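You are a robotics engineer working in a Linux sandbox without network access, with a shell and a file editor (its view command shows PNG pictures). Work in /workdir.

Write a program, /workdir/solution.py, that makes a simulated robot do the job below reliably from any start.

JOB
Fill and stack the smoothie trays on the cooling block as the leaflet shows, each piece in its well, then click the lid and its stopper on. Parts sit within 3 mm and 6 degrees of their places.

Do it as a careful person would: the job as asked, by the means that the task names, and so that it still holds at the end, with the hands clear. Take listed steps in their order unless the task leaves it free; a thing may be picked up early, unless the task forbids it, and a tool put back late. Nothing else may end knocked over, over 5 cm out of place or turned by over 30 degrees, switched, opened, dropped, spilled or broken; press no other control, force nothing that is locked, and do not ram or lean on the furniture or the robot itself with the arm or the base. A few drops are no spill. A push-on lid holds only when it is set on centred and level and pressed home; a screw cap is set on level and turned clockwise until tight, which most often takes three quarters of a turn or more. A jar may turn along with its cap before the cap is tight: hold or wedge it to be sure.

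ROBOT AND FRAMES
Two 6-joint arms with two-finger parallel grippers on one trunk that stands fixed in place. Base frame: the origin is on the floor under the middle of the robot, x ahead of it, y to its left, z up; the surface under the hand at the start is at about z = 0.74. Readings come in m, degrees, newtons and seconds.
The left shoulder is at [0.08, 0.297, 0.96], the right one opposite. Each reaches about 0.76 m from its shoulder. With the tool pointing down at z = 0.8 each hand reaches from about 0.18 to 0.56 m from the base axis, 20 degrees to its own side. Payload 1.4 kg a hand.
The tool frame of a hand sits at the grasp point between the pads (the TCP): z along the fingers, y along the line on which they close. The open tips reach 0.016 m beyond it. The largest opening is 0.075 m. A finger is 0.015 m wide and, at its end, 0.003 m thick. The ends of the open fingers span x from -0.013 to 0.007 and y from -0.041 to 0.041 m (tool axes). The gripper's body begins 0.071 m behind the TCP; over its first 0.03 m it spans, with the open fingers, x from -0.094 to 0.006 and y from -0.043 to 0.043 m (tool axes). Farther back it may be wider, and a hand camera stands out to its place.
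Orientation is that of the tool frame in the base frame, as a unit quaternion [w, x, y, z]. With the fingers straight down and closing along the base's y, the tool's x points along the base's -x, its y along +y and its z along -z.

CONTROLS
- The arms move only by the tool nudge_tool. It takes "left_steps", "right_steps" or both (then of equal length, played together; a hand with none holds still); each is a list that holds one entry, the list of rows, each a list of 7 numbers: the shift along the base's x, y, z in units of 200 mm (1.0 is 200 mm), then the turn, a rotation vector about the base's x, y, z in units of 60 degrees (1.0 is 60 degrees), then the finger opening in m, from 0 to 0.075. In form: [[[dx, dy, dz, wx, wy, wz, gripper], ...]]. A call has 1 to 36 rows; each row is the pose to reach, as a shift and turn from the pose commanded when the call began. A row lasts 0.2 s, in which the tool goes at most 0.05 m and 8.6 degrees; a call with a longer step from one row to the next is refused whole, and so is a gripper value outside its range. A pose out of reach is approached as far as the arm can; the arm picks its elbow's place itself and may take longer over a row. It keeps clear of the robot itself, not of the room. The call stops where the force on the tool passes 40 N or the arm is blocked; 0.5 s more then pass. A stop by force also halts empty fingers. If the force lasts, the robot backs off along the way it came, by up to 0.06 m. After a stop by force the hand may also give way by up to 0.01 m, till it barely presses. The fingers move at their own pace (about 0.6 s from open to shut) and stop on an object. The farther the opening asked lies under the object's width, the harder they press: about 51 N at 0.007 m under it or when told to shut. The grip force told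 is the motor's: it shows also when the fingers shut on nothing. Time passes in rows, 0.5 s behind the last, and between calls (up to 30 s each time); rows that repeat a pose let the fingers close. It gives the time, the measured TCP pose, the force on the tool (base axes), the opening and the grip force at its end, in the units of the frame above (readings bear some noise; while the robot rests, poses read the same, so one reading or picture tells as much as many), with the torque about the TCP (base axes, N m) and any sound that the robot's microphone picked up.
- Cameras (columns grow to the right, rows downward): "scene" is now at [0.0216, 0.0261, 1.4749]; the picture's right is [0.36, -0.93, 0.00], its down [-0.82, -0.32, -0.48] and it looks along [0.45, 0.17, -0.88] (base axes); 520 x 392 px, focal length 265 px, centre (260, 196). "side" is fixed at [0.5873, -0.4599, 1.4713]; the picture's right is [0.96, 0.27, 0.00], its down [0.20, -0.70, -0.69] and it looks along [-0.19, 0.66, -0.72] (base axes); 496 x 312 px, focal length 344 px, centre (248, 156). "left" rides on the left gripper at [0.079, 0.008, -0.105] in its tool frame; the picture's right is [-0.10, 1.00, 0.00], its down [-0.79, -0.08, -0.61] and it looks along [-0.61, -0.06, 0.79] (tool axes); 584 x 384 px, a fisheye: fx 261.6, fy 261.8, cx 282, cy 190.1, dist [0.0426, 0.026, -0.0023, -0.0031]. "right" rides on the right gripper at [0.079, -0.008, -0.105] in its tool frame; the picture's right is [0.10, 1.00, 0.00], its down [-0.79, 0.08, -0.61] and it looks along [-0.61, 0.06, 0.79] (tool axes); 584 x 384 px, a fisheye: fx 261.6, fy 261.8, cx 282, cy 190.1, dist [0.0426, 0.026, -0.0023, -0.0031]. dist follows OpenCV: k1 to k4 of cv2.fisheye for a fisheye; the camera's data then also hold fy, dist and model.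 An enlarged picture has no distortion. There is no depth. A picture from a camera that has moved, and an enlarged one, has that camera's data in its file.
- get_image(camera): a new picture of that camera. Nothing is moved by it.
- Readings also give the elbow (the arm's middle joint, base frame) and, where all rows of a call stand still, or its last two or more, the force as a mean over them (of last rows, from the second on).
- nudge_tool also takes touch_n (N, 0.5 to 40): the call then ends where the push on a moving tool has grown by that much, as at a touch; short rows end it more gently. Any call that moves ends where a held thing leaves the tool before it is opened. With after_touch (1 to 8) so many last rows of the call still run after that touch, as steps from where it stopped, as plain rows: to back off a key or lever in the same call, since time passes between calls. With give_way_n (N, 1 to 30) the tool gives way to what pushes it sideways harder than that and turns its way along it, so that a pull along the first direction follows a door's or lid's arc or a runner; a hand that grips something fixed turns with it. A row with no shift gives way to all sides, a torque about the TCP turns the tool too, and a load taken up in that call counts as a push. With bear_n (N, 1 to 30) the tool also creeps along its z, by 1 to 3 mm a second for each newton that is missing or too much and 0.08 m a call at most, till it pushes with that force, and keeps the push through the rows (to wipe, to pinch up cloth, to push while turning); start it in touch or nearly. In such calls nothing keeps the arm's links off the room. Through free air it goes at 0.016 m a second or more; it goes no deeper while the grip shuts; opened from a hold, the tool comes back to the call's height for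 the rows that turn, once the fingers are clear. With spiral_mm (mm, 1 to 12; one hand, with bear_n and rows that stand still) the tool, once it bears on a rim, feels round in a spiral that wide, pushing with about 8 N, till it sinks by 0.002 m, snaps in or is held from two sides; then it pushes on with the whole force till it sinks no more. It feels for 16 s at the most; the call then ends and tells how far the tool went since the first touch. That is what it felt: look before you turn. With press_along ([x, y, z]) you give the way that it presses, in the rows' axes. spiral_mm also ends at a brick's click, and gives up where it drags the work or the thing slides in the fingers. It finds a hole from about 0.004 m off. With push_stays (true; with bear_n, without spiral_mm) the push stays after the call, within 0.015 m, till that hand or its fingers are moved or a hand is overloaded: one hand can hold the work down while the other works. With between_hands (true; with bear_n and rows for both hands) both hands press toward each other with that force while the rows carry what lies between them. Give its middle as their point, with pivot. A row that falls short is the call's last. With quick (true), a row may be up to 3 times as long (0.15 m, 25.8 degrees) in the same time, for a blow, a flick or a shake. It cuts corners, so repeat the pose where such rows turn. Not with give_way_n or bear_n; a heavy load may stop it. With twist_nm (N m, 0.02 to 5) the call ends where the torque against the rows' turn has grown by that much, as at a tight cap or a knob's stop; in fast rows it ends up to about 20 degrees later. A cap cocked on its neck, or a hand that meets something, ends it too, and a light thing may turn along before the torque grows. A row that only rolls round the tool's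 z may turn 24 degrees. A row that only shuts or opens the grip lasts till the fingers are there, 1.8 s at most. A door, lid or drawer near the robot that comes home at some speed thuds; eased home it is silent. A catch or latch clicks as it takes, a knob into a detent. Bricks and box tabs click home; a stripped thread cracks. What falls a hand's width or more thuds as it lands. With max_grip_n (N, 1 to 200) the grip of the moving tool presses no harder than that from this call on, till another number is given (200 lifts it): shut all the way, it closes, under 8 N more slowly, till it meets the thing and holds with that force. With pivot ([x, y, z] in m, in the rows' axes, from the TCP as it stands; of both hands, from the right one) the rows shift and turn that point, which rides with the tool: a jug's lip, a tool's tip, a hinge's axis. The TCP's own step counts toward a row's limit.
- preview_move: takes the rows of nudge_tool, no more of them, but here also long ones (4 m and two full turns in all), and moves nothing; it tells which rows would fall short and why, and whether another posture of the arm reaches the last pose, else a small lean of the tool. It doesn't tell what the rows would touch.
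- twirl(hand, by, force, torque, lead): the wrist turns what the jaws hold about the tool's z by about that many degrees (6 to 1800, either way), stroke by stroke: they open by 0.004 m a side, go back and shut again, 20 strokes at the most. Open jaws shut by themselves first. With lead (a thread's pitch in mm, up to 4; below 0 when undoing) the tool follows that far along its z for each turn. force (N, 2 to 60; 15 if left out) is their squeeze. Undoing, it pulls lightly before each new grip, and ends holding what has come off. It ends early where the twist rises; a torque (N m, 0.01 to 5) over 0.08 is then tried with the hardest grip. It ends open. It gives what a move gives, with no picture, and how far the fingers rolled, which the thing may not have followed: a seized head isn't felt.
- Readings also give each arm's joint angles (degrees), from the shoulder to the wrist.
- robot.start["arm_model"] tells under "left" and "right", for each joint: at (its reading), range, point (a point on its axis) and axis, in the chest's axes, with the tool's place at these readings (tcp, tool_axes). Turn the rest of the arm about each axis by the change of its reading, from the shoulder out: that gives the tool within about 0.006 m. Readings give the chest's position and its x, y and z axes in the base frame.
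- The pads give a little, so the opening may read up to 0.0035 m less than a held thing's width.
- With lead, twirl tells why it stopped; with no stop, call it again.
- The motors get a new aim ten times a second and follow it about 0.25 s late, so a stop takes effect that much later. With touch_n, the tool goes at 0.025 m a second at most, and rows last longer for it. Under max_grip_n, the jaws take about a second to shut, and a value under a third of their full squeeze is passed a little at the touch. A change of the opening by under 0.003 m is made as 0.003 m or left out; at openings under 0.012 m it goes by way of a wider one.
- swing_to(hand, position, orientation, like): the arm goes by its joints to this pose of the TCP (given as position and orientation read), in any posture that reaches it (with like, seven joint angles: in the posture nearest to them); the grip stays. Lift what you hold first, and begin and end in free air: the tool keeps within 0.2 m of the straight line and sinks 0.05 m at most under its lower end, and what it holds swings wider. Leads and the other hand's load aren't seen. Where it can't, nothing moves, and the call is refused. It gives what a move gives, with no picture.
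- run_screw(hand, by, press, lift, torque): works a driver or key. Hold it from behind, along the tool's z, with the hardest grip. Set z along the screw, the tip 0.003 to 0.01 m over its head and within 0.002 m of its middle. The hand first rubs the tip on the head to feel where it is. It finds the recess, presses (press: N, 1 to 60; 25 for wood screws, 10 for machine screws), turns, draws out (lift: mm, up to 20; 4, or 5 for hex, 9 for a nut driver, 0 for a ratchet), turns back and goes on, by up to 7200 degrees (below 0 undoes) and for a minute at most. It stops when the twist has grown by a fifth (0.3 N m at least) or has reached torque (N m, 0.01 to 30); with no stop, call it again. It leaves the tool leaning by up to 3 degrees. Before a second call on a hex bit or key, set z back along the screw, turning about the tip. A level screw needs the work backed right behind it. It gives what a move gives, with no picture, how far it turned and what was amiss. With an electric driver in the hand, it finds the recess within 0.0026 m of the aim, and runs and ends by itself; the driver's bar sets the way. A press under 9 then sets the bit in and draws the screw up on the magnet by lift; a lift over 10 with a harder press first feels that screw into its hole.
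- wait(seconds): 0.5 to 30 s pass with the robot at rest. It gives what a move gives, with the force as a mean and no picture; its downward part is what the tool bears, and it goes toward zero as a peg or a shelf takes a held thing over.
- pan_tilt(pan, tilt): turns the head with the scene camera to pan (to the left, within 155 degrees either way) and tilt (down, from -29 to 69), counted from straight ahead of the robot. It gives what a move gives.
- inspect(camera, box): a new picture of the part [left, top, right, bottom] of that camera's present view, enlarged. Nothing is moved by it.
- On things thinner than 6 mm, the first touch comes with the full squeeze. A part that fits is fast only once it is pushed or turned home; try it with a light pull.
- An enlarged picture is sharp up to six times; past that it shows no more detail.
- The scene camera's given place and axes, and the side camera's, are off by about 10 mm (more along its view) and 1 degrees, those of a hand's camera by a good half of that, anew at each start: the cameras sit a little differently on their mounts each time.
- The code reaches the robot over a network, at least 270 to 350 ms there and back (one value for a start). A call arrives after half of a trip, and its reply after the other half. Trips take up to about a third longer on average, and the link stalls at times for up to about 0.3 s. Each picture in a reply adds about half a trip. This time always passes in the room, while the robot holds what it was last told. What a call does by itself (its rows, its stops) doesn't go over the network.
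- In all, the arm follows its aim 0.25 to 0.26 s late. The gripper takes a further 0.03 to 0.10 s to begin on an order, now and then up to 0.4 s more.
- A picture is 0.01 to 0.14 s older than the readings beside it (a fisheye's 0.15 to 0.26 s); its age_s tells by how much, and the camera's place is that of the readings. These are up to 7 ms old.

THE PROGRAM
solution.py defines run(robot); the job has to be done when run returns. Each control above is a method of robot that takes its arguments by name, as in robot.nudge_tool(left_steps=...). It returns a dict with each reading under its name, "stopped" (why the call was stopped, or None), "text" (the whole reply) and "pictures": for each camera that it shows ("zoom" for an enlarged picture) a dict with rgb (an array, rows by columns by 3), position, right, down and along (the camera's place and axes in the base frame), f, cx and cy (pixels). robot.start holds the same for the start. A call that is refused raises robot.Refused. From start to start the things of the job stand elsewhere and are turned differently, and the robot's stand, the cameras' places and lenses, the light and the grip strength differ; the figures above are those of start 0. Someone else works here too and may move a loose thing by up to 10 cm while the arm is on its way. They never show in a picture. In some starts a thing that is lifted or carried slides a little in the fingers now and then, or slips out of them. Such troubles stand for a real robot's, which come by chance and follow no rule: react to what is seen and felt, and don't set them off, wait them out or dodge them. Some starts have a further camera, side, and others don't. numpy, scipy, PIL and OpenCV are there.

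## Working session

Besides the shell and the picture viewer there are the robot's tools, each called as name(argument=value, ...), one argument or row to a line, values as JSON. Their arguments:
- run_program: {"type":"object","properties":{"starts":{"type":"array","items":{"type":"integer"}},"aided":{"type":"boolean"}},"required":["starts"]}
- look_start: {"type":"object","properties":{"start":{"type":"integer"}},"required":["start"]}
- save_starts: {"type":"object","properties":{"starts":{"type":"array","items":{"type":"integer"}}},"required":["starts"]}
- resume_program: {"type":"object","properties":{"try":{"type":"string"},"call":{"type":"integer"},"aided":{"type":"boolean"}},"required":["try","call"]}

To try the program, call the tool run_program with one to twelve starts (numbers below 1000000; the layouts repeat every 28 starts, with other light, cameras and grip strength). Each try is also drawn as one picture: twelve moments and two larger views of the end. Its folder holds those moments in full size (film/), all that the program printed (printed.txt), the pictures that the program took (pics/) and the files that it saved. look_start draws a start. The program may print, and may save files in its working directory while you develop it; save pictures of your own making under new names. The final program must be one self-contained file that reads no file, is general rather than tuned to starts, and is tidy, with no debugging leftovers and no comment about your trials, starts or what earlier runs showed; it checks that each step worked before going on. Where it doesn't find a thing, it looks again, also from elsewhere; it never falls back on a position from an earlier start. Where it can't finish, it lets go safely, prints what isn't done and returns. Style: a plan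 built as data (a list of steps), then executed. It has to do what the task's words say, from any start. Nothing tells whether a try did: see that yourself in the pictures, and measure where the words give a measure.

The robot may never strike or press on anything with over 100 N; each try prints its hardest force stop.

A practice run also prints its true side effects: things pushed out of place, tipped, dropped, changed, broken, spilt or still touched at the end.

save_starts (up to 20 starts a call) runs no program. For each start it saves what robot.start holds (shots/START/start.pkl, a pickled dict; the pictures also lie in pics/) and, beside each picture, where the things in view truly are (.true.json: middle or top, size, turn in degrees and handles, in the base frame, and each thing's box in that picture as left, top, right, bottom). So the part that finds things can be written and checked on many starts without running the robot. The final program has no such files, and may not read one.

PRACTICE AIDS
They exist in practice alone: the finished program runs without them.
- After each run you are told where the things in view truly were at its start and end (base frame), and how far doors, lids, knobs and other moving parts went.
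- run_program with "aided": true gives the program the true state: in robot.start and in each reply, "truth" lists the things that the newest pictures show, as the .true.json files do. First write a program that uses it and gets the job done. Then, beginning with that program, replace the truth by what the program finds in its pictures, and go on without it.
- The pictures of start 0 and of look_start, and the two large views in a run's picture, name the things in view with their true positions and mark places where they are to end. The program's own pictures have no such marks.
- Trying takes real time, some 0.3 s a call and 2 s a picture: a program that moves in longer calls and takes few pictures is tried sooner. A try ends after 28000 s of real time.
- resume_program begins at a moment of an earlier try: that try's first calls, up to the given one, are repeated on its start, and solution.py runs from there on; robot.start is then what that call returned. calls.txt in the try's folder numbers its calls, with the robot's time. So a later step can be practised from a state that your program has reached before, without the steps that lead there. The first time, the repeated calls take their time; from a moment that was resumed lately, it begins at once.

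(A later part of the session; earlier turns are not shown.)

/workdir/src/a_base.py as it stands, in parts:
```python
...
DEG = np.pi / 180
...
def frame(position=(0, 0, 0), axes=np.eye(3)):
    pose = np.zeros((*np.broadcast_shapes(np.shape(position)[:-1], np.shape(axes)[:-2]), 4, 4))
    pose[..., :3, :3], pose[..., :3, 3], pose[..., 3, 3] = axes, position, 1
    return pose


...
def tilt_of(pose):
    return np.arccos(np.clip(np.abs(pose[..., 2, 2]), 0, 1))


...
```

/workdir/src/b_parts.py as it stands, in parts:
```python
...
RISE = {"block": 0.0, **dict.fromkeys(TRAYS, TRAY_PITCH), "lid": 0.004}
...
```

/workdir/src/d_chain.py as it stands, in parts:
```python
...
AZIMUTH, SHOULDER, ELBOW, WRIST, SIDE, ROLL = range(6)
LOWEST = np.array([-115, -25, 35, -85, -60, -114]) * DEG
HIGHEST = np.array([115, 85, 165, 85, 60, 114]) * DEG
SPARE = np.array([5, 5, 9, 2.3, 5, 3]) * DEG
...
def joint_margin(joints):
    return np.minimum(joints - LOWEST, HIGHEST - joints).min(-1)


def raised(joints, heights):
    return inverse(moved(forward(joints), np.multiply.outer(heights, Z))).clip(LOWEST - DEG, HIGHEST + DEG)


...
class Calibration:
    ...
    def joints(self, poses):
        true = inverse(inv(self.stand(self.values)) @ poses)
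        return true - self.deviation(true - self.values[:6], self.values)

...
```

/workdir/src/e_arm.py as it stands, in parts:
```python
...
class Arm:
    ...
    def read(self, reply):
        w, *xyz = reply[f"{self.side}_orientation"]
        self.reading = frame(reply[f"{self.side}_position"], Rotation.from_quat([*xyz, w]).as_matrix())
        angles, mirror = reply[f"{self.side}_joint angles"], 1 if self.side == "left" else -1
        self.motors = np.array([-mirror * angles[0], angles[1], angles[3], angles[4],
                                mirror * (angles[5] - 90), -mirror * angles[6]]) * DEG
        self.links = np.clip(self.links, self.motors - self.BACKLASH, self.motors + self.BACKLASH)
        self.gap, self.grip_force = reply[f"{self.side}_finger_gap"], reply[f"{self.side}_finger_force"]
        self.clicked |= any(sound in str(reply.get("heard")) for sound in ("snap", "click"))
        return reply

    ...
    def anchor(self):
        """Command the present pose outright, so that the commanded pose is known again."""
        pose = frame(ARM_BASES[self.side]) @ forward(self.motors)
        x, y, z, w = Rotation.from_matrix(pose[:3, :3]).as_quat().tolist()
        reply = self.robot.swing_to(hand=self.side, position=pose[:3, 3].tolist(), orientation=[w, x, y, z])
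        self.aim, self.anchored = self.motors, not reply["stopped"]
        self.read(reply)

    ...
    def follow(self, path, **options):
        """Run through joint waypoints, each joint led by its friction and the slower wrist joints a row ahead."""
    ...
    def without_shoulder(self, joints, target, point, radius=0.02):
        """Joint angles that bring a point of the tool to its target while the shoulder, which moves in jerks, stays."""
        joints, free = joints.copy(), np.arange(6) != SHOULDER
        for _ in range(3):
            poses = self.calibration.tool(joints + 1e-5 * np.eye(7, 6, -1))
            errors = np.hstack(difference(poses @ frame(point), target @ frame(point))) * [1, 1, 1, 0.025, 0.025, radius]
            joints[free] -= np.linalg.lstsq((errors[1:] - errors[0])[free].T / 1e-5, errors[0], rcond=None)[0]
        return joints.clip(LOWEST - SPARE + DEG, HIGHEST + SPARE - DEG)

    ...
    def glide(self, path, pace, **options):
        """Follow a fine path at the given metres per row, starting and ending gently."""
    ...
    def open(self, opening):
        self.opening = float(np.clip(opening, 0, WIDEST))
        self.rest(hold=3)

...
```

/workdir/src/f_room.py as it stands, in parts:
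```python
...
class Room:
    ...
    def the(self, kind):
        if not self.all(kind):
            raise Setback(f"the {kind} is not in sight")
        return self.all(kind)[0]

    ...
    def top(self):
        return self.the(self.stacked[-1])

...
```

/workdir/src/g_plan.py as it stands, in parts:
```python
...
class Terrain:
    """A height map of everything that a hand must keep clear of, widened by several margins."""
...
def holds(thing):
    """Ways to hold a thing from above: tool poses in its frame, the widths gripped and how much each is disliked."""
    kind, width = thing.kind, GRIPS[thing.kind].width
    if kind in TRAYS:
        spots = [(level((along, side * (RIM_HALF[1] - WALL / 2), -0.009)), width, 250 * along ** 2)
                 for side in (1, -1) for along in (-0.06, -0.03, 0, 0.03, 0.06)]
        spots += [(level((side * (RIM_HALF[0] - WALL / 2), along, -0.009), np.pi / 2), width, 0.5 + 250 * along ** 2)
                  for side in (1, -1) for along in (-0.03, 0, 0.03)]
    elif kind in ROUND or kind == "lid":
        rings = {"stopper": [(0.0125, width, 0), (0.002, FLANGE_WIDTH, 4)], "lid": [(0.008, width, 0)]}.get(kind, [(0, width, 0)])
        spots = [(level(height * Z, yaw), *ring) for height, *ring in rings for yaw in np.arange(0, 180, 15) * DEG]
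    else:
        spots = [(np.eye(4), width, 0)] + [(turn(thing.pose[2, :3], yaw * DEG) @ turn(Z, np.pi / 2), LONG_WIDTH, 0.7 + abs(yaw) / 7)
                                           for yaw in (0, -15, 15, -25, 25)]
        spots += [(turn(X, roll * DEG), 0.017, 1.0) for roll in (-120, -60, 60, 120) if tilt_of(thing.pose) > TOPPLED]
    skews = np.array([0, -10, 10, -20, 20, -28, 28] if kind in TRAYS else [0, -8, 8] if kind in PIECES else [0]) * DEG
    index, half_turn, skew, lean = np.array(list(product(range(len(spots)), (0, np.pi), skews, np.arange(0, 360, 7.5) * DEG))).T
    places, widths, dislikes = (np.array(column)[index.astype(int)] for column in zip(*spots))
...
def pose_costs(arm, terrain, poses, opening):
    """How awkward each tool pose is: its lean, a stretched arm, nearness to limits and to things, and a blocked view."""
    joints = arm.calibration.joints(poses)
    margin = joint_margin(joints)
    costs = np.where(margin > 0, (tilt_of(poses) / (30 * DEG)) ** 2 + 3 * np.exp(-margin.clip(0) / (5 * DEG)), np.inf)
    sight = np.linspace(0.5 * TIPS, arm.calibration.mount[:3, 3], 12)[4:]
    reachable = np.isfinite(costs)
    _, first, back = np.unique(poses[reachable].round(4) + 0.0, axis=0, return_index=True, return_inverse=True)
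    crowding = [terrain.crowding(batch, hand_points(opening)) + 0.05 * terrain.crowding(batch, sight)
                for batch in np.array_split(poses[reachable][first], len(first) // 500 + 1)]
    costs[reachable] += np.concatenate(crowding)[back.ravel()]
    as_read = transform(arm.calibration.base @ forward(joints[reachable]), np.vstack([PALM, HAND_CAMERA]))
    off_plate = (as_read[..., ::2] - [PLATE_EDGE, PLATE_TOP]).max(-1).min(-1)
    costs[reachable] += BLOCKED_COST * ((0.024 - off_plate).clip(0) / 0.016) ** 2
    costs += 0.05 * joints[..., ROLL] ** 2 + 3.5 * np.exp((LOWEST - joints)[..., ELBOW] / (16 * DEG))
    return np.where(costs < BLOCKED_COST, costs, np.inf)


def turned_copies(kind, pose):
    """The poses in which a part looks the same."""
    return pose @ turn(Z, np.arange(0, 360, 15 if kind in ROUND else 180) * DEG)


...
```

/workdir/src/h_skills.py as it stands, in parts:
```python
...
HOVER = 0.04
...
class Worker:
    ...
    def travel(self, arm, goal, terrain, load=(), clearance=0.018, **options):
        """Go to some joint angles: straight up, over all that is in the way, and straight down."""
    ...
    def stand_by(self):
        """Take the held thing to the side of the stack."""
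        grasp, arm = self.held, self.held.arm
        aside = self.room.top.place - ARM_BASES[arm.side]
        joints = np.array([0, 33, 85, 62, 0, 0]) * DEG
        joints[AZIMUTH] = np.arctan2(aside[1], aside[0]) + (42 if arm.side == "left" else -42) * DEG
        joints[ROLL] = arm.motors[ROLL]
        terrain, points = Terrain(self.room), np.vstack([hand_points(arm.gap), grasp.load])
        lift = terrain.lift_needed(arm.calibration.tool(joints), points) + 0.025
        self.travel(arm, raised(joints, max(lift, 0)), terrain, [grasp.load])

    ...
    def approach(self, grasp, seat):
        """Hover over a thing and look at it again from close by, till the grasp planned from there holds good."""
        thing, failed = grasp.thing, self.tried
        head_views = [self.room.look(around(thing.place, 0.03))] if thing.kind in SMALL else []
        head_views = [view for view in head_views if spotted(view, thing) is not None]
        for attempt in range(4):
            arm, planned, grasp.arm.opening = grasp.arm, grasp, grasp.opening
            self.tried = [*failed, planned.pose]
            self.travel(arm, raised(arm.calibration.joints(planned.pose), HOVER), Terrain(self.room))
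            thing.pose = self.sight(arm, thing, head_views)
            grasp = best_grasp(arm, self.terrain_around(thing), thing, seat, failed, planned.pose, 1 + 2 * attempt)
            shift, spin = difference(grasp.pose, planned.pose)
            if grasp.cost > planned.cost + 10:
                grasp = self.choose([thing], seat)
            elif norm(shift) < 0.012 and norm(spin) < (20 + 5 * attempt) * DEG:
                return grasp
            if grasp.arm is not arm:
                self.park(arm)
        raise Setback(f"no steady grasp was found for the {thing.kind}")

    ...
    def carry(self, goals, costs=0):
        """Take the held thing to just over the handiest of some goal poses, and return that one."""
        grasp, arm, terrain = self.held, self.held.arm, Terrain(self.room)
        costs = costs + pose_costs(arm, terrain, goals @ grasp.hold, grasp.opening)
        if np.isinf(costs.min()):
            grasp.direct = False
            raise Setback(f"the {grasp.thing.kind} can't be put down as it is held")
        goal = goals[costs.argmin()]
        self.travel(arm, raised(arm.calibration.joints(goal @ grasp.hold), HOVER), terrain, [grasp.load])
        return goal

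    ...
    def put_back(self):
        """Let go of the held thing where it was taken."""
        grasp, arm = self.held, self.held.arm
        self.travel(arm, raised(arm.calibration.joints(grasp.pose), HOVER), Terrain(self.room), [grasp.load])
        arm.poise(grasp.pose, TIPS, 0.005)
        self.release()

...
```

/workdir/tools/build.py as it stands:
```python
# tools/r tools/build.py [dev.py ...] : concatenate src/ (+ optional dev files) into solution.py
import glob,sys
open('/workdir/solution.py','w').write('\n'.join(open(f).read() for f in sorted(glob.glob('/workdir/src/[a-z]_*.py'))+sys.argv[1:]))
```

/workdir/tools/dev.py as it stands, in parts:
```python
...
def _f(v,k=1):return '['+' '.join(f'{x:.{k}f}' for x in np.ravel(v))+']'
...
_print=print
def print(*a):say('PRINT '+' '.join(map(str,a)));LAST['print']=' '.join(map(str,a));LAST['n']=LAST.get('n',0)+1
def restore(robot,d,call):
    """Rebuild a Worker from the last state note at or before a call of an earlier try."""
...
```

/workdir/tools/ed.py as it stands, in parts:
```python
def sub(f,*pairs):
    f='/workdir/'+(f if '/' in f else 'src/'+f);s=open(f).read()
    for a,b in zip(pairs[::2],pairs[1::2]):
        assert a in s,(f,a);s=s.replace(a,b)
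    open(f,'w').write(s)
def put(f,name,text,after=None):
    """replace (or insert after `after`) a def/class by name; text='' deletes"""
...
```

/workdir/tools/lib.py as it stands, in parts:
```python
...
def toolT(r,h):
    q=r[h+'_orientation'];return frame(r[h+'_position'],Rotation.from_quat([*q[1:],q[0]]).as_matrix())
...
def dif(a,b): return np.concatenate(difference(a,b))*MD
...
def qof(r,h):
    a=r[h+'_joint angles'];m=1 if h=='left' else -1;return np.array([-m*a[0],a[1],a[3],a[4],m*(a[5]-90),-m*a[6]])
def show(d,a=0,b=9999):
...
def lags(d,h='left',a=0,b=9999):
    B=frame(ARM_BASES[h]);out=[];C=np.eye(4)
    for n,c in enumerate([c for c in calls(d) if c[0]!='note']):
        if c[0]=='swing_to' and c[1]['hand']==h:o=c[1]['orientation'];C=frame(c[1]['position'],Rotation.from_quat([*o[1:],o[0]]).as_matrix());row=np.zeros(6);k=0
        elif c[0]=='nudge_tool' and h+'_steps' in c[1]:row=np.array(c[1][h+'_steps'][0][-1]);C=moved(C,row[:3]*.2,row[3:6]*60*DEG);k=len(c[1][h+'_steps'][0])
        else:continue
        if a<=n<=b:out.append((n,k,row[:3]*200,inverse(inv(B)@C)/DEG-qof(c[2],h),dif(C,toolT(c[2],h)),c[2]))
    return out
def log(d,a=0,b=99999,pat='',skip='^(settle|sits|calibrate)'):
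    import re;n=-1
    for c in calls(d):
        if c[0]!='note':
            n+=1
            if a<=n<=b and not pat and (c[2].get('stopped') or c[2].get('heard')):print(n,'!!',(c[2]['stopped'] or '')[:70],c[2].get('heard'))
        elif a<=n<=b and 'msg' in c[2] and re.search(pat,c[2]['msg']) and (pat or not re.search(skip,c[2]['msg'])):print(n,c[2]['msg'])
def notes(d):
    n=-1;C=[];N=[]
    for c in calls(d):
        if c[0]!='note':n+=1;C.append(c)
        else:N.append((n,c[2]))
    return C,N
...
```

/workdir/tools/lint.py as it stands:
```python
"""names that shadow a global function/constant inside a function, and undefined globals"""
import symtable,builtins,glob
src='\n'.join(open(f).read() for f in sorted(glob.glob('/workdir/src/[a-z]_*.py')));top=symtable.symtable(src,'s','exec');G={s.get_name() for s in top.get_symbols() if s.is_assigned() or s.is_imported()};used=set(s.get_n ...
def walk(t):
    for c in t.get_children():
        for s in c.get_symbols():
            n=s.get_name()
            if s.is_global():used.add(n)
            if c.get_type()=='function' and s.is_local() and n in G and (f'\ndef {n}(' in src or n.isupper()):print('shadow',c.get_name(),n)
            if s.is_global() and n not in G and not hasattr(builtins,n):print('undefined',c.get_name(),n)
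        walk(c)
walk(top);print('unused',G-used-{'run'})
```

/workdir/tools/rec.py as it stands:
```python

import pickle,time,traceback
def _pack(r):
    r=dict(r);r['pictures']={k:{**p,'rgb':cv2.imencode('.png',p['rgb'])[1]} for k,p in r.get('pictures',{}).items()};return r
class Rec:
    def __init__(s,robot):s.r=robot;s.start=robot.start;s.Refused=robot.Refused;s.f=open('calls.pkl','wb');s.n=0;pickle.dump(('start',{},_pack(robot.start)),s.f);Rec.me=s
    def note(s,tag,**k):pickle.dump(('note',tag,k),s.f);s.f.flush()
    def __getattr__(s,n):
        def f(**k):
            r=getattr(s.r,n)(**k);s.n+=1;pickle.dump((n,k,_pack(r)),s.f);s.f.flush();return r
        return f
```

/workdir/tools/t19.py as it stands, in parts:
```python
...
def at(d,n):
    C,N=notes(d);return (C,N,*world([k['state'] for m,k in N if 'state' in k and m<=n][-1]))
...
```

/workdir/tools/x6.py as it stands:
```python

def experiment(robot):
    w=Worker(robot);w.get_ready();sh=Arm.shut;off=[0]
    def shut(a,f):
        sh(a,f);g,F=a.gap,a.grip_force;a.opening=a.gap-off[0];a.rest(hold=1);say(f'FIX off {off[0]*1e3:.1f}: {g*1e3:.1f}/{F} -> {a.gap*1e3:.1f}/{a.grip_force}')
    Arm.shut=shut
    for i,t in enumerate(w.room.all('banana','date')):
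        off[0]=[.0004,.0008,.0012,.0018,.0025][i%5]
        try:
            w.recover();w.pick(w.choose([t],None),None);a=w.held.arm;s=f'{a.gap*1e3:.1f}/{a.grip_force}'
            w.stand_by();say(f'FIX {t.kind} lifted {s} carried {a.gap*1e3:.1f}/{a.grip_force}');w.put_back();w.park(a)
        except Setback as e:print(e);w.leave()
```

```bash
cd /workdir && tools/r <<'E'
from t19 import *
show('032_start6',1013,1023)
print();show('032_start4',941,958)
E
```

```text
1013 r 19 d -152.9 367.2 139.9 | p 327.0 123.8 943.4 | q 58.1 37.7 64.0 51.9 -2.8 6.8 | F -1 -4 -1 | g 12.7 43.7  
   # carried to [344.4 124.0 879.4] yaw -172 tilt 0.1 lean 24
1014 inspect right
   # sight grey sup 0.81 d [-0.1 -0.4 0.9 0.3 0.2 0.3]
1015 inspect right
   # check_hold blue sup 0.86 d [0.6 -0.1 -0.6 -0.3 2.8 -1.1]
1016 r 10 d 2.1 -1.3 -8.5 | p 328.5 122.2 918.8 | q 57.8 35.2 74.2 41.9 -2.8 7.5 | F 2 5 1 | g 12.7 44.0  
1017 r 11 d 0.7 -2.3 -16.3 | p 328.0 121.2 916.4 | q 57.8 33.6 77.8 38.3 -2.8 7.5 | F 1 1 2 | g 12.7 43.6  
1018 r 11 d 0.9 0.8 4.3 | p 328.0 120.7 916.8 | q 57.8 32.3 80.3 35.9 -2.7 7.6 | F 0 2 1 | g 12.7 43.5  
1019 r 11 d 1.8 2.2 5.5 | p 332.0 124.4 918.4 | q 57.3 31.4 82.1 32.5 -1.9 7.6 | F 1 3 0 | g 12.7 43.6  
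   # settle 3 calls miss 2.9/1.5 off [-0.7 -2.9 -1.6 3.9 -2.5 -0.1]
   # lowered h 9.3 miss 2.9 off [-0.9 -3.2 7.7 3.9 -2.5 -0.1]
1020 inspect right
   # check_hold blue sup 0.80 d [-0.0 0.0 -0.1 -0.3 0.1 -0.9]
   # sight_hole grey sup 0.29 d [-0.7 0.5 0.8 -0.0 -0.0 -0.0]
1021 r 7 d -8.6 -1.4 -10.8 | p 328.9 125.7 917.3 | q 58.1 30.3 84.7 29.9 -3.6 8.7 | F 2 3 5 | g 12.7 43.8  
1022 r 7 d 5.5 -2.9 3.8 | p 331.0 123.5 917.2 | q 57.8 29.5 86.4 28.1 -3.4 8.4 | F -0 3 2 | g 12.7 43.6  
1023 r 7 d 0.5 2.4 4.1 | p 330.9 123.3 917.5 | q 57.7 28.8 87.5 26.8 -3.3 8.4 | F 2 3 2 | g 12.7 43.7  

941 l 6 d 7.5 8.6 8.1 | p 517.2 140.2 919.2 | q -11.2 56.1 37.7 87.6 -8.6 -86.8 | F 3 -0 -2 | g 36.2 41.3  
   # carried to [526.7 134.8 867.4] yaw -30 tilt 0.1 lean 7
942 inspect left
   # check_hold grey sup 0.91 d [-0.1 -0.1 0.0 -0.1 0.0 -0.0]
943 inspect scene
   # watch_hold grey sup 0.63 d [-2.3 -0.2 2.8 0.1 -0.2 -0.1]
   # nest pink sup 0.78 d [0.1 0.0 -0.0 0.0 0.0 -0.0]
944 l 9 d 10.7 -0.4 -44.4 | p 526.9 139.5 906.8 | q -10.4 59.2 35.1 86.8 -10.5 -86.1 | F -5 1 0 | g 36.2 41.2  
945 l 10 d -6.5 -3.2 0.9 | p 524.4 138.8 903.8 | q -10.5 59.0 36.3 86.4 -10.6 -86.1 | F 2 -0 -0 | g 36.2 41.8  
946 l 7 d -4.3 -0.7 1.0 | p 521.8 138.3 904.0 | q -10.5 59.1 36.2 87.1 -10.9 -86.1 | F -1 0 -1 | g 36.2 41.0  
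947 l 6 d 2.2 -0.8 -2.0 | p 521.8 137.3 904.0 | q -10.6 59.1 36.2 87.0 -11.0 -86.1 | F -3 0 -0 | g 36.2 41.2  
   # settle 3 calls miss 2.1/2.0 off [12.5 -2.3 7.7 -0.1 -2.0 -0.1]
   # lowered h 10.0 miss 2.1 off [12.2 -2.1 14.1 -0.1 -2.0 -0.1]
948 inspect left
   # check_hold grey sup 0.92 d [-1.1 -2.1 2.7 -0.1 0.2 -0.1]
949 inspect scene
   # watch_hold grey sup 0.64 d [-3.4 -0.9 3.7 0.1 0.0 -0.1]
950 l 15 d -5.6 7.2 -9.2 | p 516.8 140.3 894.3 | q -10.4 59.0 38.8 86.2 -11.1 -86.2 | F -2 0 0 | g 36.2 41.3  
951 l 8 d -2.9 3.1 -1.2 | p 516.4 140.8 894.3 | q -10.3 59.0 38.8 86.4 -11.0 -86.2 | F -4 0 0 | g 36.2 41.6  
952 l 7 d -3.0 -2.8 -1.2 | p 516.0 139.5 894.2 | q -10.5 58.9 39.0 86.2 -11.0 -86.1 | F 1 -0 2 | g 36.2 40.8  
953 l 8 d -1.3 -1.4 -1.0 | p 515.8 139.3 894.1 | q -10.5 58.9 39.0 86.2 -11.0 -86.1 | F 1 -0 4 | g 36.2 41.1  
   # settle 4 calls miss 4.8/1.0 off [4.5 -0.9 5.1 0.1 0.0 0.0]
   # lowered h -1.0 miss 4.8 off [4.5 -1.0 4.1 0.1 0.0 0.0]
954 l 7 d 10.6 5.4 1.1 | p 519.8 142.4 893.6 | q -10.1 58.9 39.1 85.4 -11.0 -85.8 | F 2 -1 1 | g 36.2 41.4  
   # settle 1 calls miss 4.5/1.0 off [2.5 -1.5 5.7 -0.1 -0.7 -0.0]
   # lowered h -1.0 miss 4.5 off [2.3 -1.4 3.5 -0.1 -0.7 -0.0]
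955 l 8 d 17.2 -0.4 8.9 | p 530.8 142.6 895.0 | q -10.0 59.0 38.2 83.5 -10.5 -85.9 | F -3 1 -2 | g 36.2 41.5  
   # push [2.2 0.6 0.0] moved [12.2 -0.0 8.0 -0.1 -2.8 0.1]
956 l 8 d -0.0 4.3 -34.4 | p 532.8 145.4 888.0 | q -10.3 59.8 37.6 83.3 -8.2 -86.3 | F -7 2 4 | g 36.2 41.4  
   # push [1.4 0.4 -6.0] moved [3.8 6.3 -6.1 2.2 -0.5 0.4]
957 l 8 d -10.6 0.2 -8.1 | p 532.3 145.3 887.7 | q -10.4 59.7 37.9 83.2 -8.2 -86.2 | F 2 0 10 | g 36.2 41.3  
   # push [-0.0 -0.0 -8.0] moved [-0.8 -0.2 -1.3 0.0 0.2 -0.0]
958 l 8 d -5.5 8.1 -22.9 | p 532.2 145.6 886.6 | q -10.4 60.3 37.1 83.8 -8.0 -86.2 | F -5 2 12 | g 36.2 41.0  
   # push [-0.0 -0.0 -14.0] moved [-0.2 0.7 -0.9 0.3 0.3 -0.0]
```

```bash
cd /workdir && tools/r <<'E'
from t19 import *
import re
for n,k,row,lag,d,r in lags('032_start6','right',800,1019):
    t=r['text'];extra=[l for l in t.split('\n') if not re.match(r'(time_s|left|right|chest|head)',l) and l.strip()]
    print(n,k,lag.round(1),qof(r,'right').round().astype(int),r['stopped'] or '',' '.join(extra)[:200])
E
```

```text
827 25 [ 0.4  0.9 -0.4 -0.1  1.5  0.4] [ 38  34 113  51  12  36]  
829 16 [ 0.6 -0.6  0.6 -1.2  1.3  2. ] [ 19  19 146  17  32  74]  
831 14 [ 0.6  0.6 -1.6  1.1 -0.1 -0.7] [ 32  28 123  41  19  40]  
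833 9 [-0.1  0.4  0.4 -0.8  1.9  0.9] [ 25  35 125  37  29  44]  
834 9 [ 0.  -0.2 -1.  -0.   1.9  0.1] [ 25  35 124  37  29  44]  
835 7 [ 0.  -0.2 -0.1 -0.   1.9  0. ] [ 25  35 124  37  29  44]  
836 6 [ 0.1 -0.2 -0.1 -0.   1.8  0. ] [ 24  35 124  37  30  44]  
837 11 [ 0.7 -0.3  0.2 -0.6 -0.1  1. ] [ 25  36 129  28  28  47]  
838 7 [ 0.8 -0.2 -1.1  0.6  1.2  0.1] [ 25  36 128  29  28  47]  
839 7 [ 0.9 -0.2 -1.2 -0.   1.4  0. ] [ 25  36 128  29  28  47]  
840 7 [ 0.7 -0.2 -0.8 -0.   1.4  0. ] [ 25  36 128  29  28  47]  
841 7 [ 0.7 -0.2  0.3 -0.   1.6  0. ] [ 25  36 128  29  28  47]  
842 10 [ 0.4 -0.2 -0.1 -0.   0.1  0.1] [ 25  36 128  29  28  47]  
843 9 [ 0.2 -0.1 -1.2  0.9  1.9 -0.5] [ 24  35 124  38  28  43]  
845 35 [ 0.2  1.8 -6.1  3.7 -1.1 -0.6] [ 62  54  50  71 -18 -94]  
848 10 [-0.2  4.8 -8.4  4.3  0.7  0.5] [ 61  56  52  69 -17 -93]  
849 12 [-0.1  2.2 -4.3  2.7  0.3 -0.8] [ 61  53  58  62 -17 -94]  
850 8 [-0.5  1.1 -4.   3.2  1.3  0. ] [ 61  52  61  59 -17 -94]  
853 8 [-0.2  5.3 -9.1  5.5  0.5  0.4] [ 61  59  44  74 -15 -94]  
854 9 [-0.1  2.8 -5.3  3.4  0.3 -0.7] [ 61  56  52  67 -16 -95]  
855 7 [-0.4  1.6 -4.2  2.8  1.  -0.8] [ 61  55  56  64 -16 -96]  
856 7 [-0.5  1.2 -4.7  2.2  1.1 -0.9] [ 61  53  58  62 -15 -97]  
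857 7 [-0.4  0.7 -4.7  3.   0.7 -0.7] [ 60  52  60  59 -15 -97]  
860 9 [-0.3  4.3 -7.   4.4  0.6  0.5] [ 60  61  41  77 -13 -94]  
861 10 [-0.4  2.6 -5.8  2.8  0.3 -1. ] [ 60  58  49  70 -14 -96]  
862 11 [-0.4  2.1 -6.   3.3  1.  -1.1] [ 60  56  53  67 -14 -96]  
863 11 [-0.3  1.  -5.8  2.4  0.9 -1. ] [ 60  54  56  64 -13 -97]  
864 8 [ 0.5  0.4 -5.   1.8  0.1 -0.1] [ 60  54  57  63 -13 -97]  
865 8 [ 0.4  0.6 -5.3  2.6 -0.  -1.1] [ 60  53  58  62 -13 -98]  
866 8 [ 0.1  0.4 -5.   3.1  1.   0. ] [ 60  52  60  60 -13 -98]  
867 4 [ 0.1  1.4 -3.5  2.8  0.1  0. ] [ 60  51  63  58 -13 -98]  
868 8 [ 0.   1.1 -5.6  4.2 -0.1  0.3] [ 60  50  64  59 -13 -98]  
869 36 [-0.1 -2.   1.3  1.2  1.9  1.1] [-79  12  94  73  -3 -11]  
870 7 [-0.7 -2.4  1.4  1.1  1.7 -0. ] [-100    6   99   75   -1    1]  
903 32 [ 0.3  3.6 -5.9  2.9 -0.5 -0.9] [ 30  59  55  64   0 -42]  
905 9 [-0.   3.2 -5.2  3.5 -0.7 -0.6] [ 30  62  54  63   0 -42]  
906 7 [ 0.  -0.2 -3.4  2.1 -0.  -0.1] [ 30  62  56  60   0 -42]  
907 9 [ 0.  -0.1 -4.7  3.2 -0.   0. ] [ 30  62  56  59   0 -42]  
908 10 [ 0.1 -0.1 -5.   3.2 -0.   0. ] [ 30  62  56  60   0 -42]  
909 9 [ 0.5  1.2 -2.6  0.6  0.1 -0.1] [ 30  60  60  56   0 -42]  
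910 10 [ 0.5  0.9 -2.6  0.4  0.8 -0.9] [ 30  59  62  55   0 -43]  
911 10 [ 0.5  0.4 -2.6 -0.1  0.2 -0.1] [ 30  59  63  54   0 -42]  
912 9 [ 0.1  0.5 -4.5  3.1  0.1 -0.2] [ 30  58  62  57   0 -42]  
913 30 [-0.5 -2.2  1.1  1.3  1.1  0.2] [-100    6  100   74   -1    0]  
919 29 [ 0.4  1.1 -1.4 -0.6 -0.4  0.5] [21 53 66 59  0 84]  
921 10 [ 0.3  1.1 -1.2 -0.3 -0.5 -0.5] [21 56 64 59 -1 83]  
922 6 [ 0.5 -0.2 -0.  -0.1 -0.1 -0.1] [21 56 64 59 -1 83]  
923 11 [ 0.5 -0.3  0.7 -1.  -0.1  0. ] [21 56 68 54  0 83]  
924 6 [ 0.6 -0.1 -1.1 -0.   0.   0. ] [21 56 68 54  0 83]  
925 6 [ 0.6 -0.2 -1.2 -0.   0.   0. ] [21 56 68 54  0 83]  
926 6 [ 0.5 -0.2 -1.1 -0.   0.   0. ] [21 56 68 54  0 83]  
927 6 [ 0.6 -0.2 -1.1 -0.   0.   0. ] [21 56 68 54  0 83]  
928 10 [ 0.3 -0.2 -0.1 -0.   0.   0.1] [21 56 68 54  0 83]  
929 9 [ 0.2  0.  -1.2  0.4 -0.  -0.4] [21 56 64 60  0 83]  
931 22 [ 0.5 -1.3 -1.3  1.2  0.2 -0.8] [ 31  37  95  46   0 -12]  
933 10 [ 0.3  1.7 -2.8  1.   0.4 -0.1] [ 31  41  95  43   0 -12]  
934 8 [ 0.5 -0.1 -0.3 -0.5  0.1 -0.1] [ 31  41  97  40   0 -12]  
935 9 [ 0.6 -0.1 -1.5  0.8 -0.   0. ] [ 31  41  97  40   0 -12]  
936 9 [ 0.6 -0.2 -1.9  0.2 -0.   0. ] [ 31  41  98  40   0 -12]  
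937 4 [ 0.2  0.2 -0.8  1.3 -0.   0. ] [ 31  41  98  38   0 -12]  
938 8 [ 0.1 -0.1 -2.4  1.9  0.2 -0. ] [ 31  40  95  44  -1 -12]  
939 25 [-0.6 -2.2  1.1  1.3  1.3 -0.2] [-100    6  100   74   -1    1]  
999 25 [ 0.8  1.4 -1.3  1.3  1.6  0. ] [  8  29 108  18   1  -5]  
1001 10 [ 0.7  1.1 -2.8  2.7  1.2  1.3] [  8  35 104  21   1  -4]  
1002 10 [ 0.8 -0.1 -2.1  1.6  1.3  0.1] [  8  35 104  21   1  -4]  
1003 9 [ 0.9 -0.2 -2.5  2.   1.5  0.1] [  8  35 104  21   1  -4]  
1004 9 [ 1.  -0.2 -2.4  2.   1.6  0. ] [  8  35 103  21   1  -4]  
1005 11 [ 0.7 -0.2 -0.3  0.9  1.2  1.3] [  8  35 109  11   1  -3]  
1006 8 [ 0.8 -0.1 -1.5  1.7  1.4  0.1] [  8  34 109  11   1  -4]  
1007 7 [ 0.9 -0.2 -1.8  2.2  1.4  0. ] [  8  34 109  11   2  -4]  
1008 7 [ 0.7 -0.2 -1.8  2.3  1.1  0.2] [  8  34 109  11   1  -4]  
1009 7 [ 0.8 -0.2 -2.1  2.6  1.2  1.3] [  8  34 109  11   1  -3]  
1010 10 [ 0.3  0.  -0.3  0.5 -0.4  0. ] [  8  34 110  11   2  -3]  
1011 9 [ 0.3  0.  -2.6  2.3  0.2  0.5] [  8  34 105  20   2  -4]  
1013 19 [-0.1  3.8 -6.8  3.9  0.3  0.5] [58 38 64 52 -3  7]  
1016 10 [-0.6  0.4 -3.8  1.6  1.6  0.6] [58 35 74 42 -3  8]  
1017 11 [-0.8  1.4 -2.6  0.4  1.7  0. ] [58 34 78 38 -3  8]  
1018 11 [-0.9  1.1 -2.8  0.2  2.  -0.1] [58 32 80 36 -3  8]  
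1019 11 [-0.5  0.7 -3.   1.3  1.5  0. ] [57 31 82 32 -2  8]  
```

```bash
cd /workdir && tools/r <<'E'
from t19 import *
for d in ('032_start6','032_start4','032_start14','032_start19','030_start119'):
  for h in('right','left'):
    L=[(n,lag,dd) for n,k,row,lag,dd,r in lags(d,h) if abs(abs(qof(r,h)[0])-(100 if h=='right' else 110))<2 or k==0]
    L=L if h=='right' else L[::3]
    print(d[3:],h[0],' '.join(f"{n}:"+','.join(f'{v:.0f}' for v in dd[:3]) for n,lag,dd in L))
E
```

```text
_start6 r 6:-0,0,0 10:-0,0,0 11:0,2,1 45:2,7,3 331:3,9,6 401:4,11,6 475:2,3,13 518:-0,12,6 591:-0,11,6 709:4,11,5 870:4,11,6 913:3,11,6 939:2,11,6 1037:4,13,8
_start6 l 4:-0,-0,-0 38:2,-7,3 81:0,1,1 146:0,-2,6 236:-3,0,10 359:1,-8,2 549:-2,0,9 736:-3,-0,10 821:-3,0,10 959:-0,-1,1
_start4 r 6:-1,-0,0 10:-0,0,0 11:1,-1,2 46:-3,8,1 299:-1,8,3 300:-3,6,4 350:0,6,1 439:1,9,2 491:-1,7,2 582:1,7,1 634:1,7,2 686:3,7,2 901:2,7,3 925:-3,-0,10 1074:-2,-1,9
_start4 l 4:0,-0,-0 38:2,-5,4 114:1,-7,2 207:3,-5,3 328:-0,-7,3 471:-1,-6,3 558:-1,-6,4 717:1,-6,4 821:-2,-6,3 1047:-2,0,1
_start14 r 6:1,1,-0 10:0,0,-0 11:-2,2,1 45:-2,7,2 329:-0,8,3 330:1,8,3 430:-0,7,2 431:0,7,2 614:-0,7,3 670:-1,9,3 838:-2,-2,10 900:-3,5,6
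_start14 l 4:-0,0,-0 38:4,-6,3 147:1,-6,2 245:1,-7,4 358:-1,-6,5 408:-1,-7,4 525:1,-6,3 593:-1,-8,4 731:2,-7,4 820:-2,-8,1
_start19 r 6:-1,0,-0 10:-0,-0,-0 11:0,0,1 46:-2,7,3 322:-1,7,3 371:3,6,2 628:1,5,2 783:-3,-1,9 838:0,-1,10 898:-3,-2,9
_start19 l 4:-0,0,-0 38:0,-6,1 145:-1,1,10 233:-4,0,9 351:-1,-6,3 439:-3,-8,4 545:-1,-8,3 656:-4,-8,2 728:-2,-8,4 872:-2,-9,3
_start119 r 6:0,-0,-0 10:0,-0,0 11:1,2,1 46:-2,7,2 327:3,6,2 375:-0,1,1 376:-1,-3,2 392:1,-0,1 393:0,-2,3 409:0,-0,1 410:-2,-2,2 427:2,-0,1 428:-1,-1,9 445:2,0,1 446:-0,-2,8 462:0,1,1 463:1,-1,0 703:-2,7,2 805:-1,7,1 1001:2,8,2 1002:1,6,2 1120:-1,7,5 1141:3,7,4 1151:2,8,3 1170:2,8,3
_start119 l 4:0,-0,-0 38:2,-5,3 154:-1,-7,1 263:2,-6,1 490:0,-7,1 600:2,-5,2 743:-1,-7,3 885:-0,-7,2 975:4,-5,2 1099:-1,-7,2
```

```bash
cd /workdir && tools/r <<'E'
from t19 import *
import re
L=lags('032_start6','right',46,331)
for n,k,row,lag,d,r in L:
    t=r['text'];extra=[l for l in t.split('\n') if not re.match(r'(time_s|left|right|chest|head)',l) and l.strip()]
    print(n,k,lag.round(1),qof(r,'right').round().astype(int),(np.array(r['right_position'])*1e3).round(),r['stopped'] or '',' '.join(extra)[:200])
E
```

```text
309 24 [ 0.4  0.9 -0.9 -0.1 -0.2  0.5] [ 17  33 103  43   0  23] [ 378. -185.  803.]  
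311 10 [ 0.4  1.5 -2.3  1.5  0.3 -1. ] [ 17  38 100  43  -1  19] [ 383. -189.  785.]  
312 8 [ 0.6 -0.2 -1.2 -0.   1.3 -0.1] [ 17  38 100  42  -1  19] [ 388. -186.  784.]  
313 7 [ 0.2 -0.2 -1.3  1.   1.6  0. ] [ 17  38 100  42  -1  19] [ 388. -187.  785.]  
314 7 [ 0.2 -0.2 -1.4  1.   1.7  0. ] [ 17  38 100  42  -1  19] [ 388. -188.  785.]  
315 11 [ 0.6 -0.2 -0.2  0.1  1.2  0. ] [ 17  38 105  35  -1  19] [ 384. -187.  765.]  
316 7 [ 0.7 -0.2 -1.5  1.2  1.3  0. ] [ 17  38 105  35  -1  19] [ 384. -187.  766.]  
317 7 [ 0.6 -0.2 -1.8  1.4  1.5  0. ] [ 17  38 105  35  -1  19] [ 383. -186.  766.]  
318 7 [ 0.3 -0.2 -1.8  1.2  1.2  0. ] [ 17  38 105  36  -1  19] [ 383. -188.  766.]  
319 8 [ 0.1 -0.2 -1.8  1.3  1.3  0. ] [ 17  38 105  36  -1  19] [ 385. -188.  767.]  
320 10 [ 0.1 -0.2 -0.2  0.3  0.2  0. ] [ 17  38 105  35  -1  19] [ 385. -189.  766.]  
321 9 [ 0.2 -0.1 -2.1  1.5  0.4 -0.2] [ 17  38 101  43  -1  19] [ 383. -190.  783.]  
323 14 [ 0.3  1.3 -2.   0.9  0.3 -1.2] [44 37 97 44  0  2] [318. -50. 801.]  
325 10 [ 0.1  1.9 -3.1  1.   0.1 -1. ] [44 41 96 42 -1  2] [321. -50. 777.]  
326 9 [ 0.4  0.  -0.4 -0.6  1.2 -0.2] [44 41 99 38 -1  2] [319. -50. 768.]  
327 9 [ 0.1 -0.1 -1.6 -0.   1.3  0. ] [44 41 99 38 -1  2] [320. -50. 768.]  
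328 9 [ 0.1 -0.2 -1.9  0.1  1.5  0. ] [44 41 99 38 -1  2] [320. -50. 769.]  
329 4 [-0.   0.  -0.5  1.   0.2  0. ] [44 41 99 37 -1  2] [322. -50. 768.]  
330 8 [-0.  -0.1 -3.   2.2  0.2  0. ] [44 41 97 43 -1  2] [317. -55. 778.]  
331 26 [-0.4 -2.1  0.9  1.3  1.4 -0.9] [-100    6  100   74   -1    0] [  14. -551.  973.]  
```

```bash
cd /workdir && tools/r <<'E'
from t19 import *
L=lags('032_start6','right',331,331);n,k,row,lag,d,r=L[0];aim=(lag+qof(r,'right')).round(4).tolist()
open('tools/x9.py','w').write(f'''
def experiment(robot):
    w,note=restore(robot,'032_start6',340);a=w.arms[1];a.aim=np.array({aim})*DEG
    goal=np.array([60,30,55,70,0,0])*DEG
    for it in range(2):
        for s in (1,-1):
            a.glide(np.linspace(a.motors,goal+s*4*DEG,20),.04);a.glide([goal],.01);_print(it,s,_f((a.aim-a.motors)/DEG))
        a.anchor()
''')
E
tools/r tools/lint.py; tools/r tools/build.py tools/rec.py tools/dev.py tools/x9.py
```

```text
undefined top self
unused {'SIDE'}
```

resume_program(
  try="032_start6",
  call=331,
)

```text
start 6: the program ran to its end; ended at 682 s after 12 calls; force stops 0; side effects: none; picture: runs/037_start6/film.png
truly, at the start (base frame, m): cooling block middle [0.339, 0.123, 0.755], turned -170.0 degrees; yellow freezer tray middle [0.453, 0.503, 0.768], turned -90.0 degrees; banana round middle [0.332, -0.187, 0.76], turned 10.0 degrees; banana round middle [0.421, -0.257, 0.76], turned -120.0 degrees; banana round middle [0.332, -0.072, 0.76], turned 11.0 degrees; large date middle [0.278, -0.05, 0.758], turned 160.0 degrees; large date middle [0.38, -0.103, 0.758], turned -79.0 degrees; green freezer tray middle [0.417, 0.315, 0.768], turned 0.0 degrees; banana round middle [0.332, -0.018, 0.76],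 turned 11.0 degrees; dried apricot middle [0.277, -0.131, 0.758], turned -10.0 degrees; banana round middle [0.276, -0.24, 0.76], turned -16.0 degrees; brazil nut middle [0.332, -0.26, 0.758], turned 116.0 degrees; brazil nut middle [0.386, -0.188, 0.758], turned 1.0 degrees; pink freezer tray middle [0.293, 0.504, 0.768], turned -90.0 degrees; dried apricot middle [0.222, -0.105, 0.751], turned 56.0 degrees; banana round middle [0.276, -0.184, 0.76], turned -11.0 degrees
truly, at the end (base frame, m): cooling block middle [0.339, 0.123, 0.755], turned -170.0 degrees; yellow freezer tray middle [0.338, 0.123, 0.783], turned -171.0 degrees; banana round middle [0.332, -0.187, 0.76], turned 10.0 degrees; banana round middle [0.421, -0.257, 0.76], turned -120.0 degrees; banana round middle [0.283, 0.142, 0.782], turned 126.0 degrees; large date middle [0.294, 0.086, 0.78], turned -170.0 degrees; large date middle [0.38, -0.103, 0.758], turned -79.0 degrees; green freezer tray middle [0.337, 0.124, 0.814], turned 9.0 degrees; banana round middle [0.338, 0.123, 0.782], turned 92.0 degrees; dried apricot middle [0.277, -0.131, 0.758], turned -10.0 degrees; banana round middle [0.276, -0.24, 0.76], turned -16.0 degrees; brazil nut middle [0.332, -0.26, 0.758], turned 116.0 degrees; brazil nut middle [0.325, -0.059, 0.758], turned 45.0 degrees; pink freezer tray middle [0.293, 0.504, 0.768], turned -90.0 degrees; dried apricot middle [0.221, -0.105, 0.751], turned 56.0 degrees; banana round middle [0.393, 0.106, 0.782], turned 12.0 degrees
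0 1 [-0.5 -0.1 -4.4 0.9 0.1 -1.3]
0 -1 [0.0 3.1 -3.8 2.5 1.9 -0.1]
1 1 [-0.3 -1.7 -1.0 -0.7 -0.9 -0.7]
1 -1 [0.4 1.4 0.5 0.5 0.8 0.6]
cpu 1 prints None
```

```bash
cd /workdir && tools/r <<'E'
from ed import *
sub('e_arm.py','''        angles, mirror = reply[f"{self.side}_joint angles"], 1 if self.side == "left" else -1
''','''        angles = self.angles = list(reply[f"{self.side}_joint angles"])
        mirror = 1 if self.side == "left" else -1
''','''orientation=[w, x, y, z])''','''orientation=[w, x, y, z], like=self.angles)''')
put('h_skills.py','hover','''    def hover(self, arm, pose, load=()):
        """Go to just over a tool pose, and anchor the arm there for the fine moves that follow."""
        self.travel(arm, raised(arm.calibration.joints(pose), HOVER), Terrain(self.room), load)
        if joint_margin(arm.motors) > 0:
            with suppress(self.robot.Refused):
                arm.anchor()
''',after='travel')
sub('h_skills.py','''self.travel(arm, raised(arm.calibration.joints(planned.pose), HOVER), Terrain(self.room))''','''self.hover(arm, planned.pose)''',
'''self.travel(arm, raised(arm.calibration.joints(goal @ grasp.hold), HOVER), terrain, [grasp.load])''','''self.hover(arm, goal @ grasp.hold, [grasp.load])''',
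'''        grasp, arm, terrain = self.held, self.held.arm, Terrain(self.room)
        costs = costs + pose_costs(arm, terrain, goals''','''        grasp, arm = self.held, self.held.arm
        costs = costs + pose_costs(arm, Terrain(self.room), goals''',
'''self.travel(arm, raised(arm.calibration.joints(grasp.pose), HOVER), Terrain(self.room), [grasp.load])''','''self.hover(arm, grasp.pose, [grasp.load])''')
from t19 import *
log('032_start4',860,942,pat='choose|approach|carried|PRINT')
C,N,room,arms=at('032_start4',931);th=room.the('lid');seat=room.top.pose@frame(RISE['lid']*Z);a=arms[0];T=Terrain(room)
taken,held,w,c=holds(th);c=c+pose_costs(a,T,th.pose@taken,.054);G=turned_copies('lid',seat)@held[:,None];oc=pose_costs(a,T,G,.054);j=oc.argmin(1);o=1.5*oc.min(1)+(tilt_of(held)/(24*DEG))**4
for i in np.argsort(c+o)[:12]:print(round(c[i],1),round(o[i],1),round(tilt_of(held[i])/DEG),(a.calibration.joints(th.pose@taken[i])/DEG).round(),(a.calibration.joints(G[i,j[i]])/DEG).round())
E
```

```text
861 choose left apricot at [560.4 85.0 843.7] yaw 165 tilt 0.0 cost 7.2 w 0.031 lean 30 direct True
864 approach left apricot at [560.9 86.8 843.3] yaw 164 tilt 0.0 cost 4.9 w 0.031 lean 30 direct True
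871 carried to [557.4 84.5 842.8] yaw 164 tilt 0.1 lean 35
891 choose right lid at [600.8 -96.9 757.9] yaw 89 tilt 0.2 cost 13.4 w 0.038 lean 38 direct False
894 approach right lid at [600.5 -97.1 756.5] yaw 89 tilt 0.5 cost 15.6 w 0.038 lean 37 direct False
899 PRINT lid on the pink tray: the fingers did not get round the lid
907 choose right lid at [600.9 -97.0 758.0] yaw 89 tilt 0.1 cost 15.7 w 0.038 lean 38 direct False
909 approach right lid at [601.4 -97.8 757.8] yaw 89 tilt 0.1 cost 13.4 w 0.038 lean 37 direct False
919 carried to [438.0 -100.0 757.0] yaw 90 tilt 0.0 lean 38
930 choose left lid at [437.1 -100.9 757.7] yaw 90 tilt 0.2 cost 8.5 w 0.038 lean 8 direct True
933 approach left lid at [438.3 -100.1 757.3] yaw 91 tilt 0.2 cost 8.5 w 0.038 lean 7 direct True
941 carried to [526.7 134.8 867.4] yaw -30 tilt 0.1 lean 7
5.5 3.0 8 [-53.  68.  48.  62.   5. 111.] [-11.  53.  52.  77.  -9. -86.]
5.9 3.2 0 [-51.  72.  37.  71.  -2. 113.] [-14.  52.  51.  78.  -2. -89.]
8.5 3.4 15 [-55.  65.  55.  56.  12. 109.] [ -8.  54.  52.  77. -17. -84.]
11.3 2.0 23 [-45.  61.  59.  40. -13.  26.] [-19.  38.  77.  44.   0.  -4.]
11.4 2.0 23 [-46.  60.  62.  36.  -7.  12.] [-20.  38.  75.  46.   6. -19.]
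11.3 2.3 23 [-47.  60.  61.  38.   5. -18.] [-21.  42.  68.  56.  16. -49.]
11.6 2.0 23 [-45.  63.  55.  46. -18.  42.] [-18.  38.  76.  44.  -6.  11.]
11.5 2.1 23 [-47.  60.  63.  36.  -1.  -3.] [-21.  40.  73.  50.  11. -34.]
12.2 1.6 15 [-47.  71.  40.  55.  -5.  12.] [-19.  46.  61.  59.   3. -19.]
12.1 1.7 15 [-47.  70.  40.  55.  -1.  -3.] [-19.  47.  60.  62.   7. -33.]
11.2 2.8 23 [-48.  62.  58.  42.  11. -32.] [-22.  46.  62.  64.  19. -65.]
12.2 2.0 15 [-47.  71.  39.  56.   3. -17.] [-19.  48.  57.  65.  10. -48.]
```

```bash
cd /workdir && tools/r <<'E'
from ed import *
sub('e_arm.py','''        """Joint angles that bring a point of the tool to its target while the shoulder, which moves in jerks, stays."""''',
'''        """Joint angles that bring a point of the tool to its target while the jerky shoulder stays, if it can."""''',
'''        return joints.clip(LOWEST - SPARE + DEG, HIGHEST + SPARE - DEG)''',
'''        if (joints != joints.clip(LOWEST - SPARE, HIGHEST + SPARE))[[ELBOW, WRIST]].any():
            joints = self.calibration.joints(target)
        return joints.clip(LOWEST - SPARE + DEG, HIGHEST + SPARE - DEG)''')
sub('g_plan.py','"lid": [(0.008, width, 0)]','"lid": [(0.009, width, 0)]',
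'''    costs += 0.05 * joints[..., ROLL] ** 2 + 3.5 * np.exp((LOWEST - joints)[..., ELBOW] / (16 * DEG))
''','''    costs += 0.05 * joints[..., ROLL] ** 2 + 3.5 * np.exp((LOWEST - joints)[..., ELBOW] / (16 * DEG))
    costs += np.exp((joints - HIGHEST)[..., WRIST].clip(max=0) / (10 * DEG))
''')
E
tools/r tools/lint.py; tools/r tools/build.py tools/rec.py tools/dev.py tools/x6.py; sed -i 's/^    Arm.shut=shut$//; s/enumerate(w.room.all(.banana.,.date.))/enumerate(w.room.all("banana")[:1]+w.room.all("date")[:1])/' tools/x6.py;  tools/r tools/build.py tools/rec.py tools/dev.py tools/x6.py
```

```text
undefined top self
unused {'SIDE'}
```

run_program(
  starts=[25],
  aided=true,
)

```text
start 25: the program ran to its end; ended at 200 s after 86 calls; force stops 0; side effects: none; picture: runs/038_start25/film.png
truly, at the start (base frame, m): cooling block middle [0.463, 0.236, 0.755], turned -87.0 degrees; yellow freezer tray middle [0.514, 0.621, 0.768], turned -92.0 degrees; banana round middle [0.382, -0.086, 0.76], turned 10.0 degrees; banana round middle [0.379, -0.028, 0.76], turned 13.0 degrees; banana round middle [0.382, 0.029, 0.76], turned 11.0 degrees; large date middle [0.434, -0.03, 0.758], turned -8.0 degrees; large date middle [0.435, 0.027, 0.758], turned 0.0 degrees; green freezer tray middle [0.407, 0.416, 0.768], turned 175.0 degrees; banana round middle [0.382, 0.082, 0.76], turned 11.0 degrees; dried apricot middle [0.327, -0.03, 0.758], turned -10.0 degrees; banana round middle [0.336, -0.152, 0.76], turned 83.0 degrees; brazil nut middle [0.435, -0.14, 0.758], turned -1.0 degrees; brazil nut middle [0.436, -0.088, 0.758], turned 1.0 degrees; pink freezer tray middle [0.354, 0.625, 0.768], turned -92.0 degrees; dried apricot middle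 [0.324, 0.026, 0.758], turned -18.0 degrees; banana round middle [0.275, -0.088, 0.755], turned 173.0 degrees
truly, at the end (base frame, m): cooling block middle [0.463, 0.236, 0.755], turned -87.0 degrees; yellow freezer tray middle [0.514, 0.621, 0.768], turned -92.0 degrees; banana round middle [0.382, -0.086, 0.76], turned 10.0 degrees; banana round middle [0.379, -0.028, 0.76], turned 13.0 degrees; banana round middle [0.382, 0.029, 0.76], turned 11.0 degrees; large date middle [0.434, -0.03, 0.758], turned -8.0 degrees; large date middle [0.435, 0.027, 0.758], turned 0.0 degrees; green freezer tray middle [0.407, 0.416, 0.768], turned 175.0 degrees; banana round middle [0.382, 0.082, 0.76], turned 11.0 degrees; dried apricot middle [0.327, -0.03, 0.758], turned -10.0 degrees; banana round middle [0.336, -0.152, 0.76], turned 83.0 degrees; brazil nut middle [0.435, -0.14, 0.758], turned -1.0 degrees; brazil nut middle [0.436, -0.088, 0.758], turned 1.0 degrees; pink freezer tray middle [0.354, 0.625, 0.768], turned -92.0 degrees; dried apricot middle [0.324, 0.026, 0.758], turned -18.0 degrees; banana round middle [0.275, -0.089, 0.755], turned 171.0 degrees
cpu 9 prints None
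```

```bash
cd /workdir && tools/r <<'E'
from t19 import *
C,N=notes('038_start25')
for n,c in enumerate(C):
    if c[0]=='swing_to' and n>20:
        h=c[1]['hand'];p=C[n-1][2];r=c[2];print(n,h,dif(toolT(r,h),toolT(p,h)),p[h+'_finger_gap'],r[h+'_finger_gap'],p[h+'_finger_force'],r[h+'_finger_force'],round(r['time_s']-p['time_s'],1))
log('038_start25',pat='settle|FIX')
E
tools/r tools/build.py tools/rec.py tools/dev.py
```

```text
46 right [ 0.3 -0.5  0.3  0.   0.   0. ] 0.0422 0.0422 0.1 0.0 1.1
49 right [ 0.4  -0.3   0.1   0.01 -0.01 -0.09] 0.0422 0.0422 0.1 0.1 1.0
60 right [-0.2  -0.4  -0.5   0.03  0.17 -0.07] 0.0293 0.0293 1.8 2.3 1.1
68 right [ 0.6  -0.6   0.6  -0.06 -0.09 -0.1 ] 0.0513 0.0513 0.1 0.0 1.0
82 right [ 0.4  -0.6   0.6  -0.05 -0.1  -0.16] 0.0388 0.0388 2.5 3.7 1.0
51 settle 0 calls miss 2.1/2.5 off [-1.5 0.5 2.2 -3.6 0.9 -1.0]
54 settle 3 calls miss 0.3/1.0 off [-0.1 -0.1 -0.2 0.3 -0.1 -0.4]
54 settle 0 calls miss 0.3/1.0 off [-0.1 -0.1 -0.2 0.3 -0.1 -0.4]
58 FIX banana lifted 29.3/3.0 carried 29.3/2.1
71 settle 1 calls miss 2.1/2.5 off [-1.3 -0.4 -2.6 -0.3 1.3 -0.6]
74 settle 3 calls miss 1.7/1.0 off [1.4 0.1 1.7 0.0 -0.3 -0.4]
76 settle 2 calls miss 2.6/1.0 off [-1.9 -1.7 -1.2 -0.3 0.2 -0.4]
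80 FIX date lifted 38.8/3.0 carried 38.8/3.5
```

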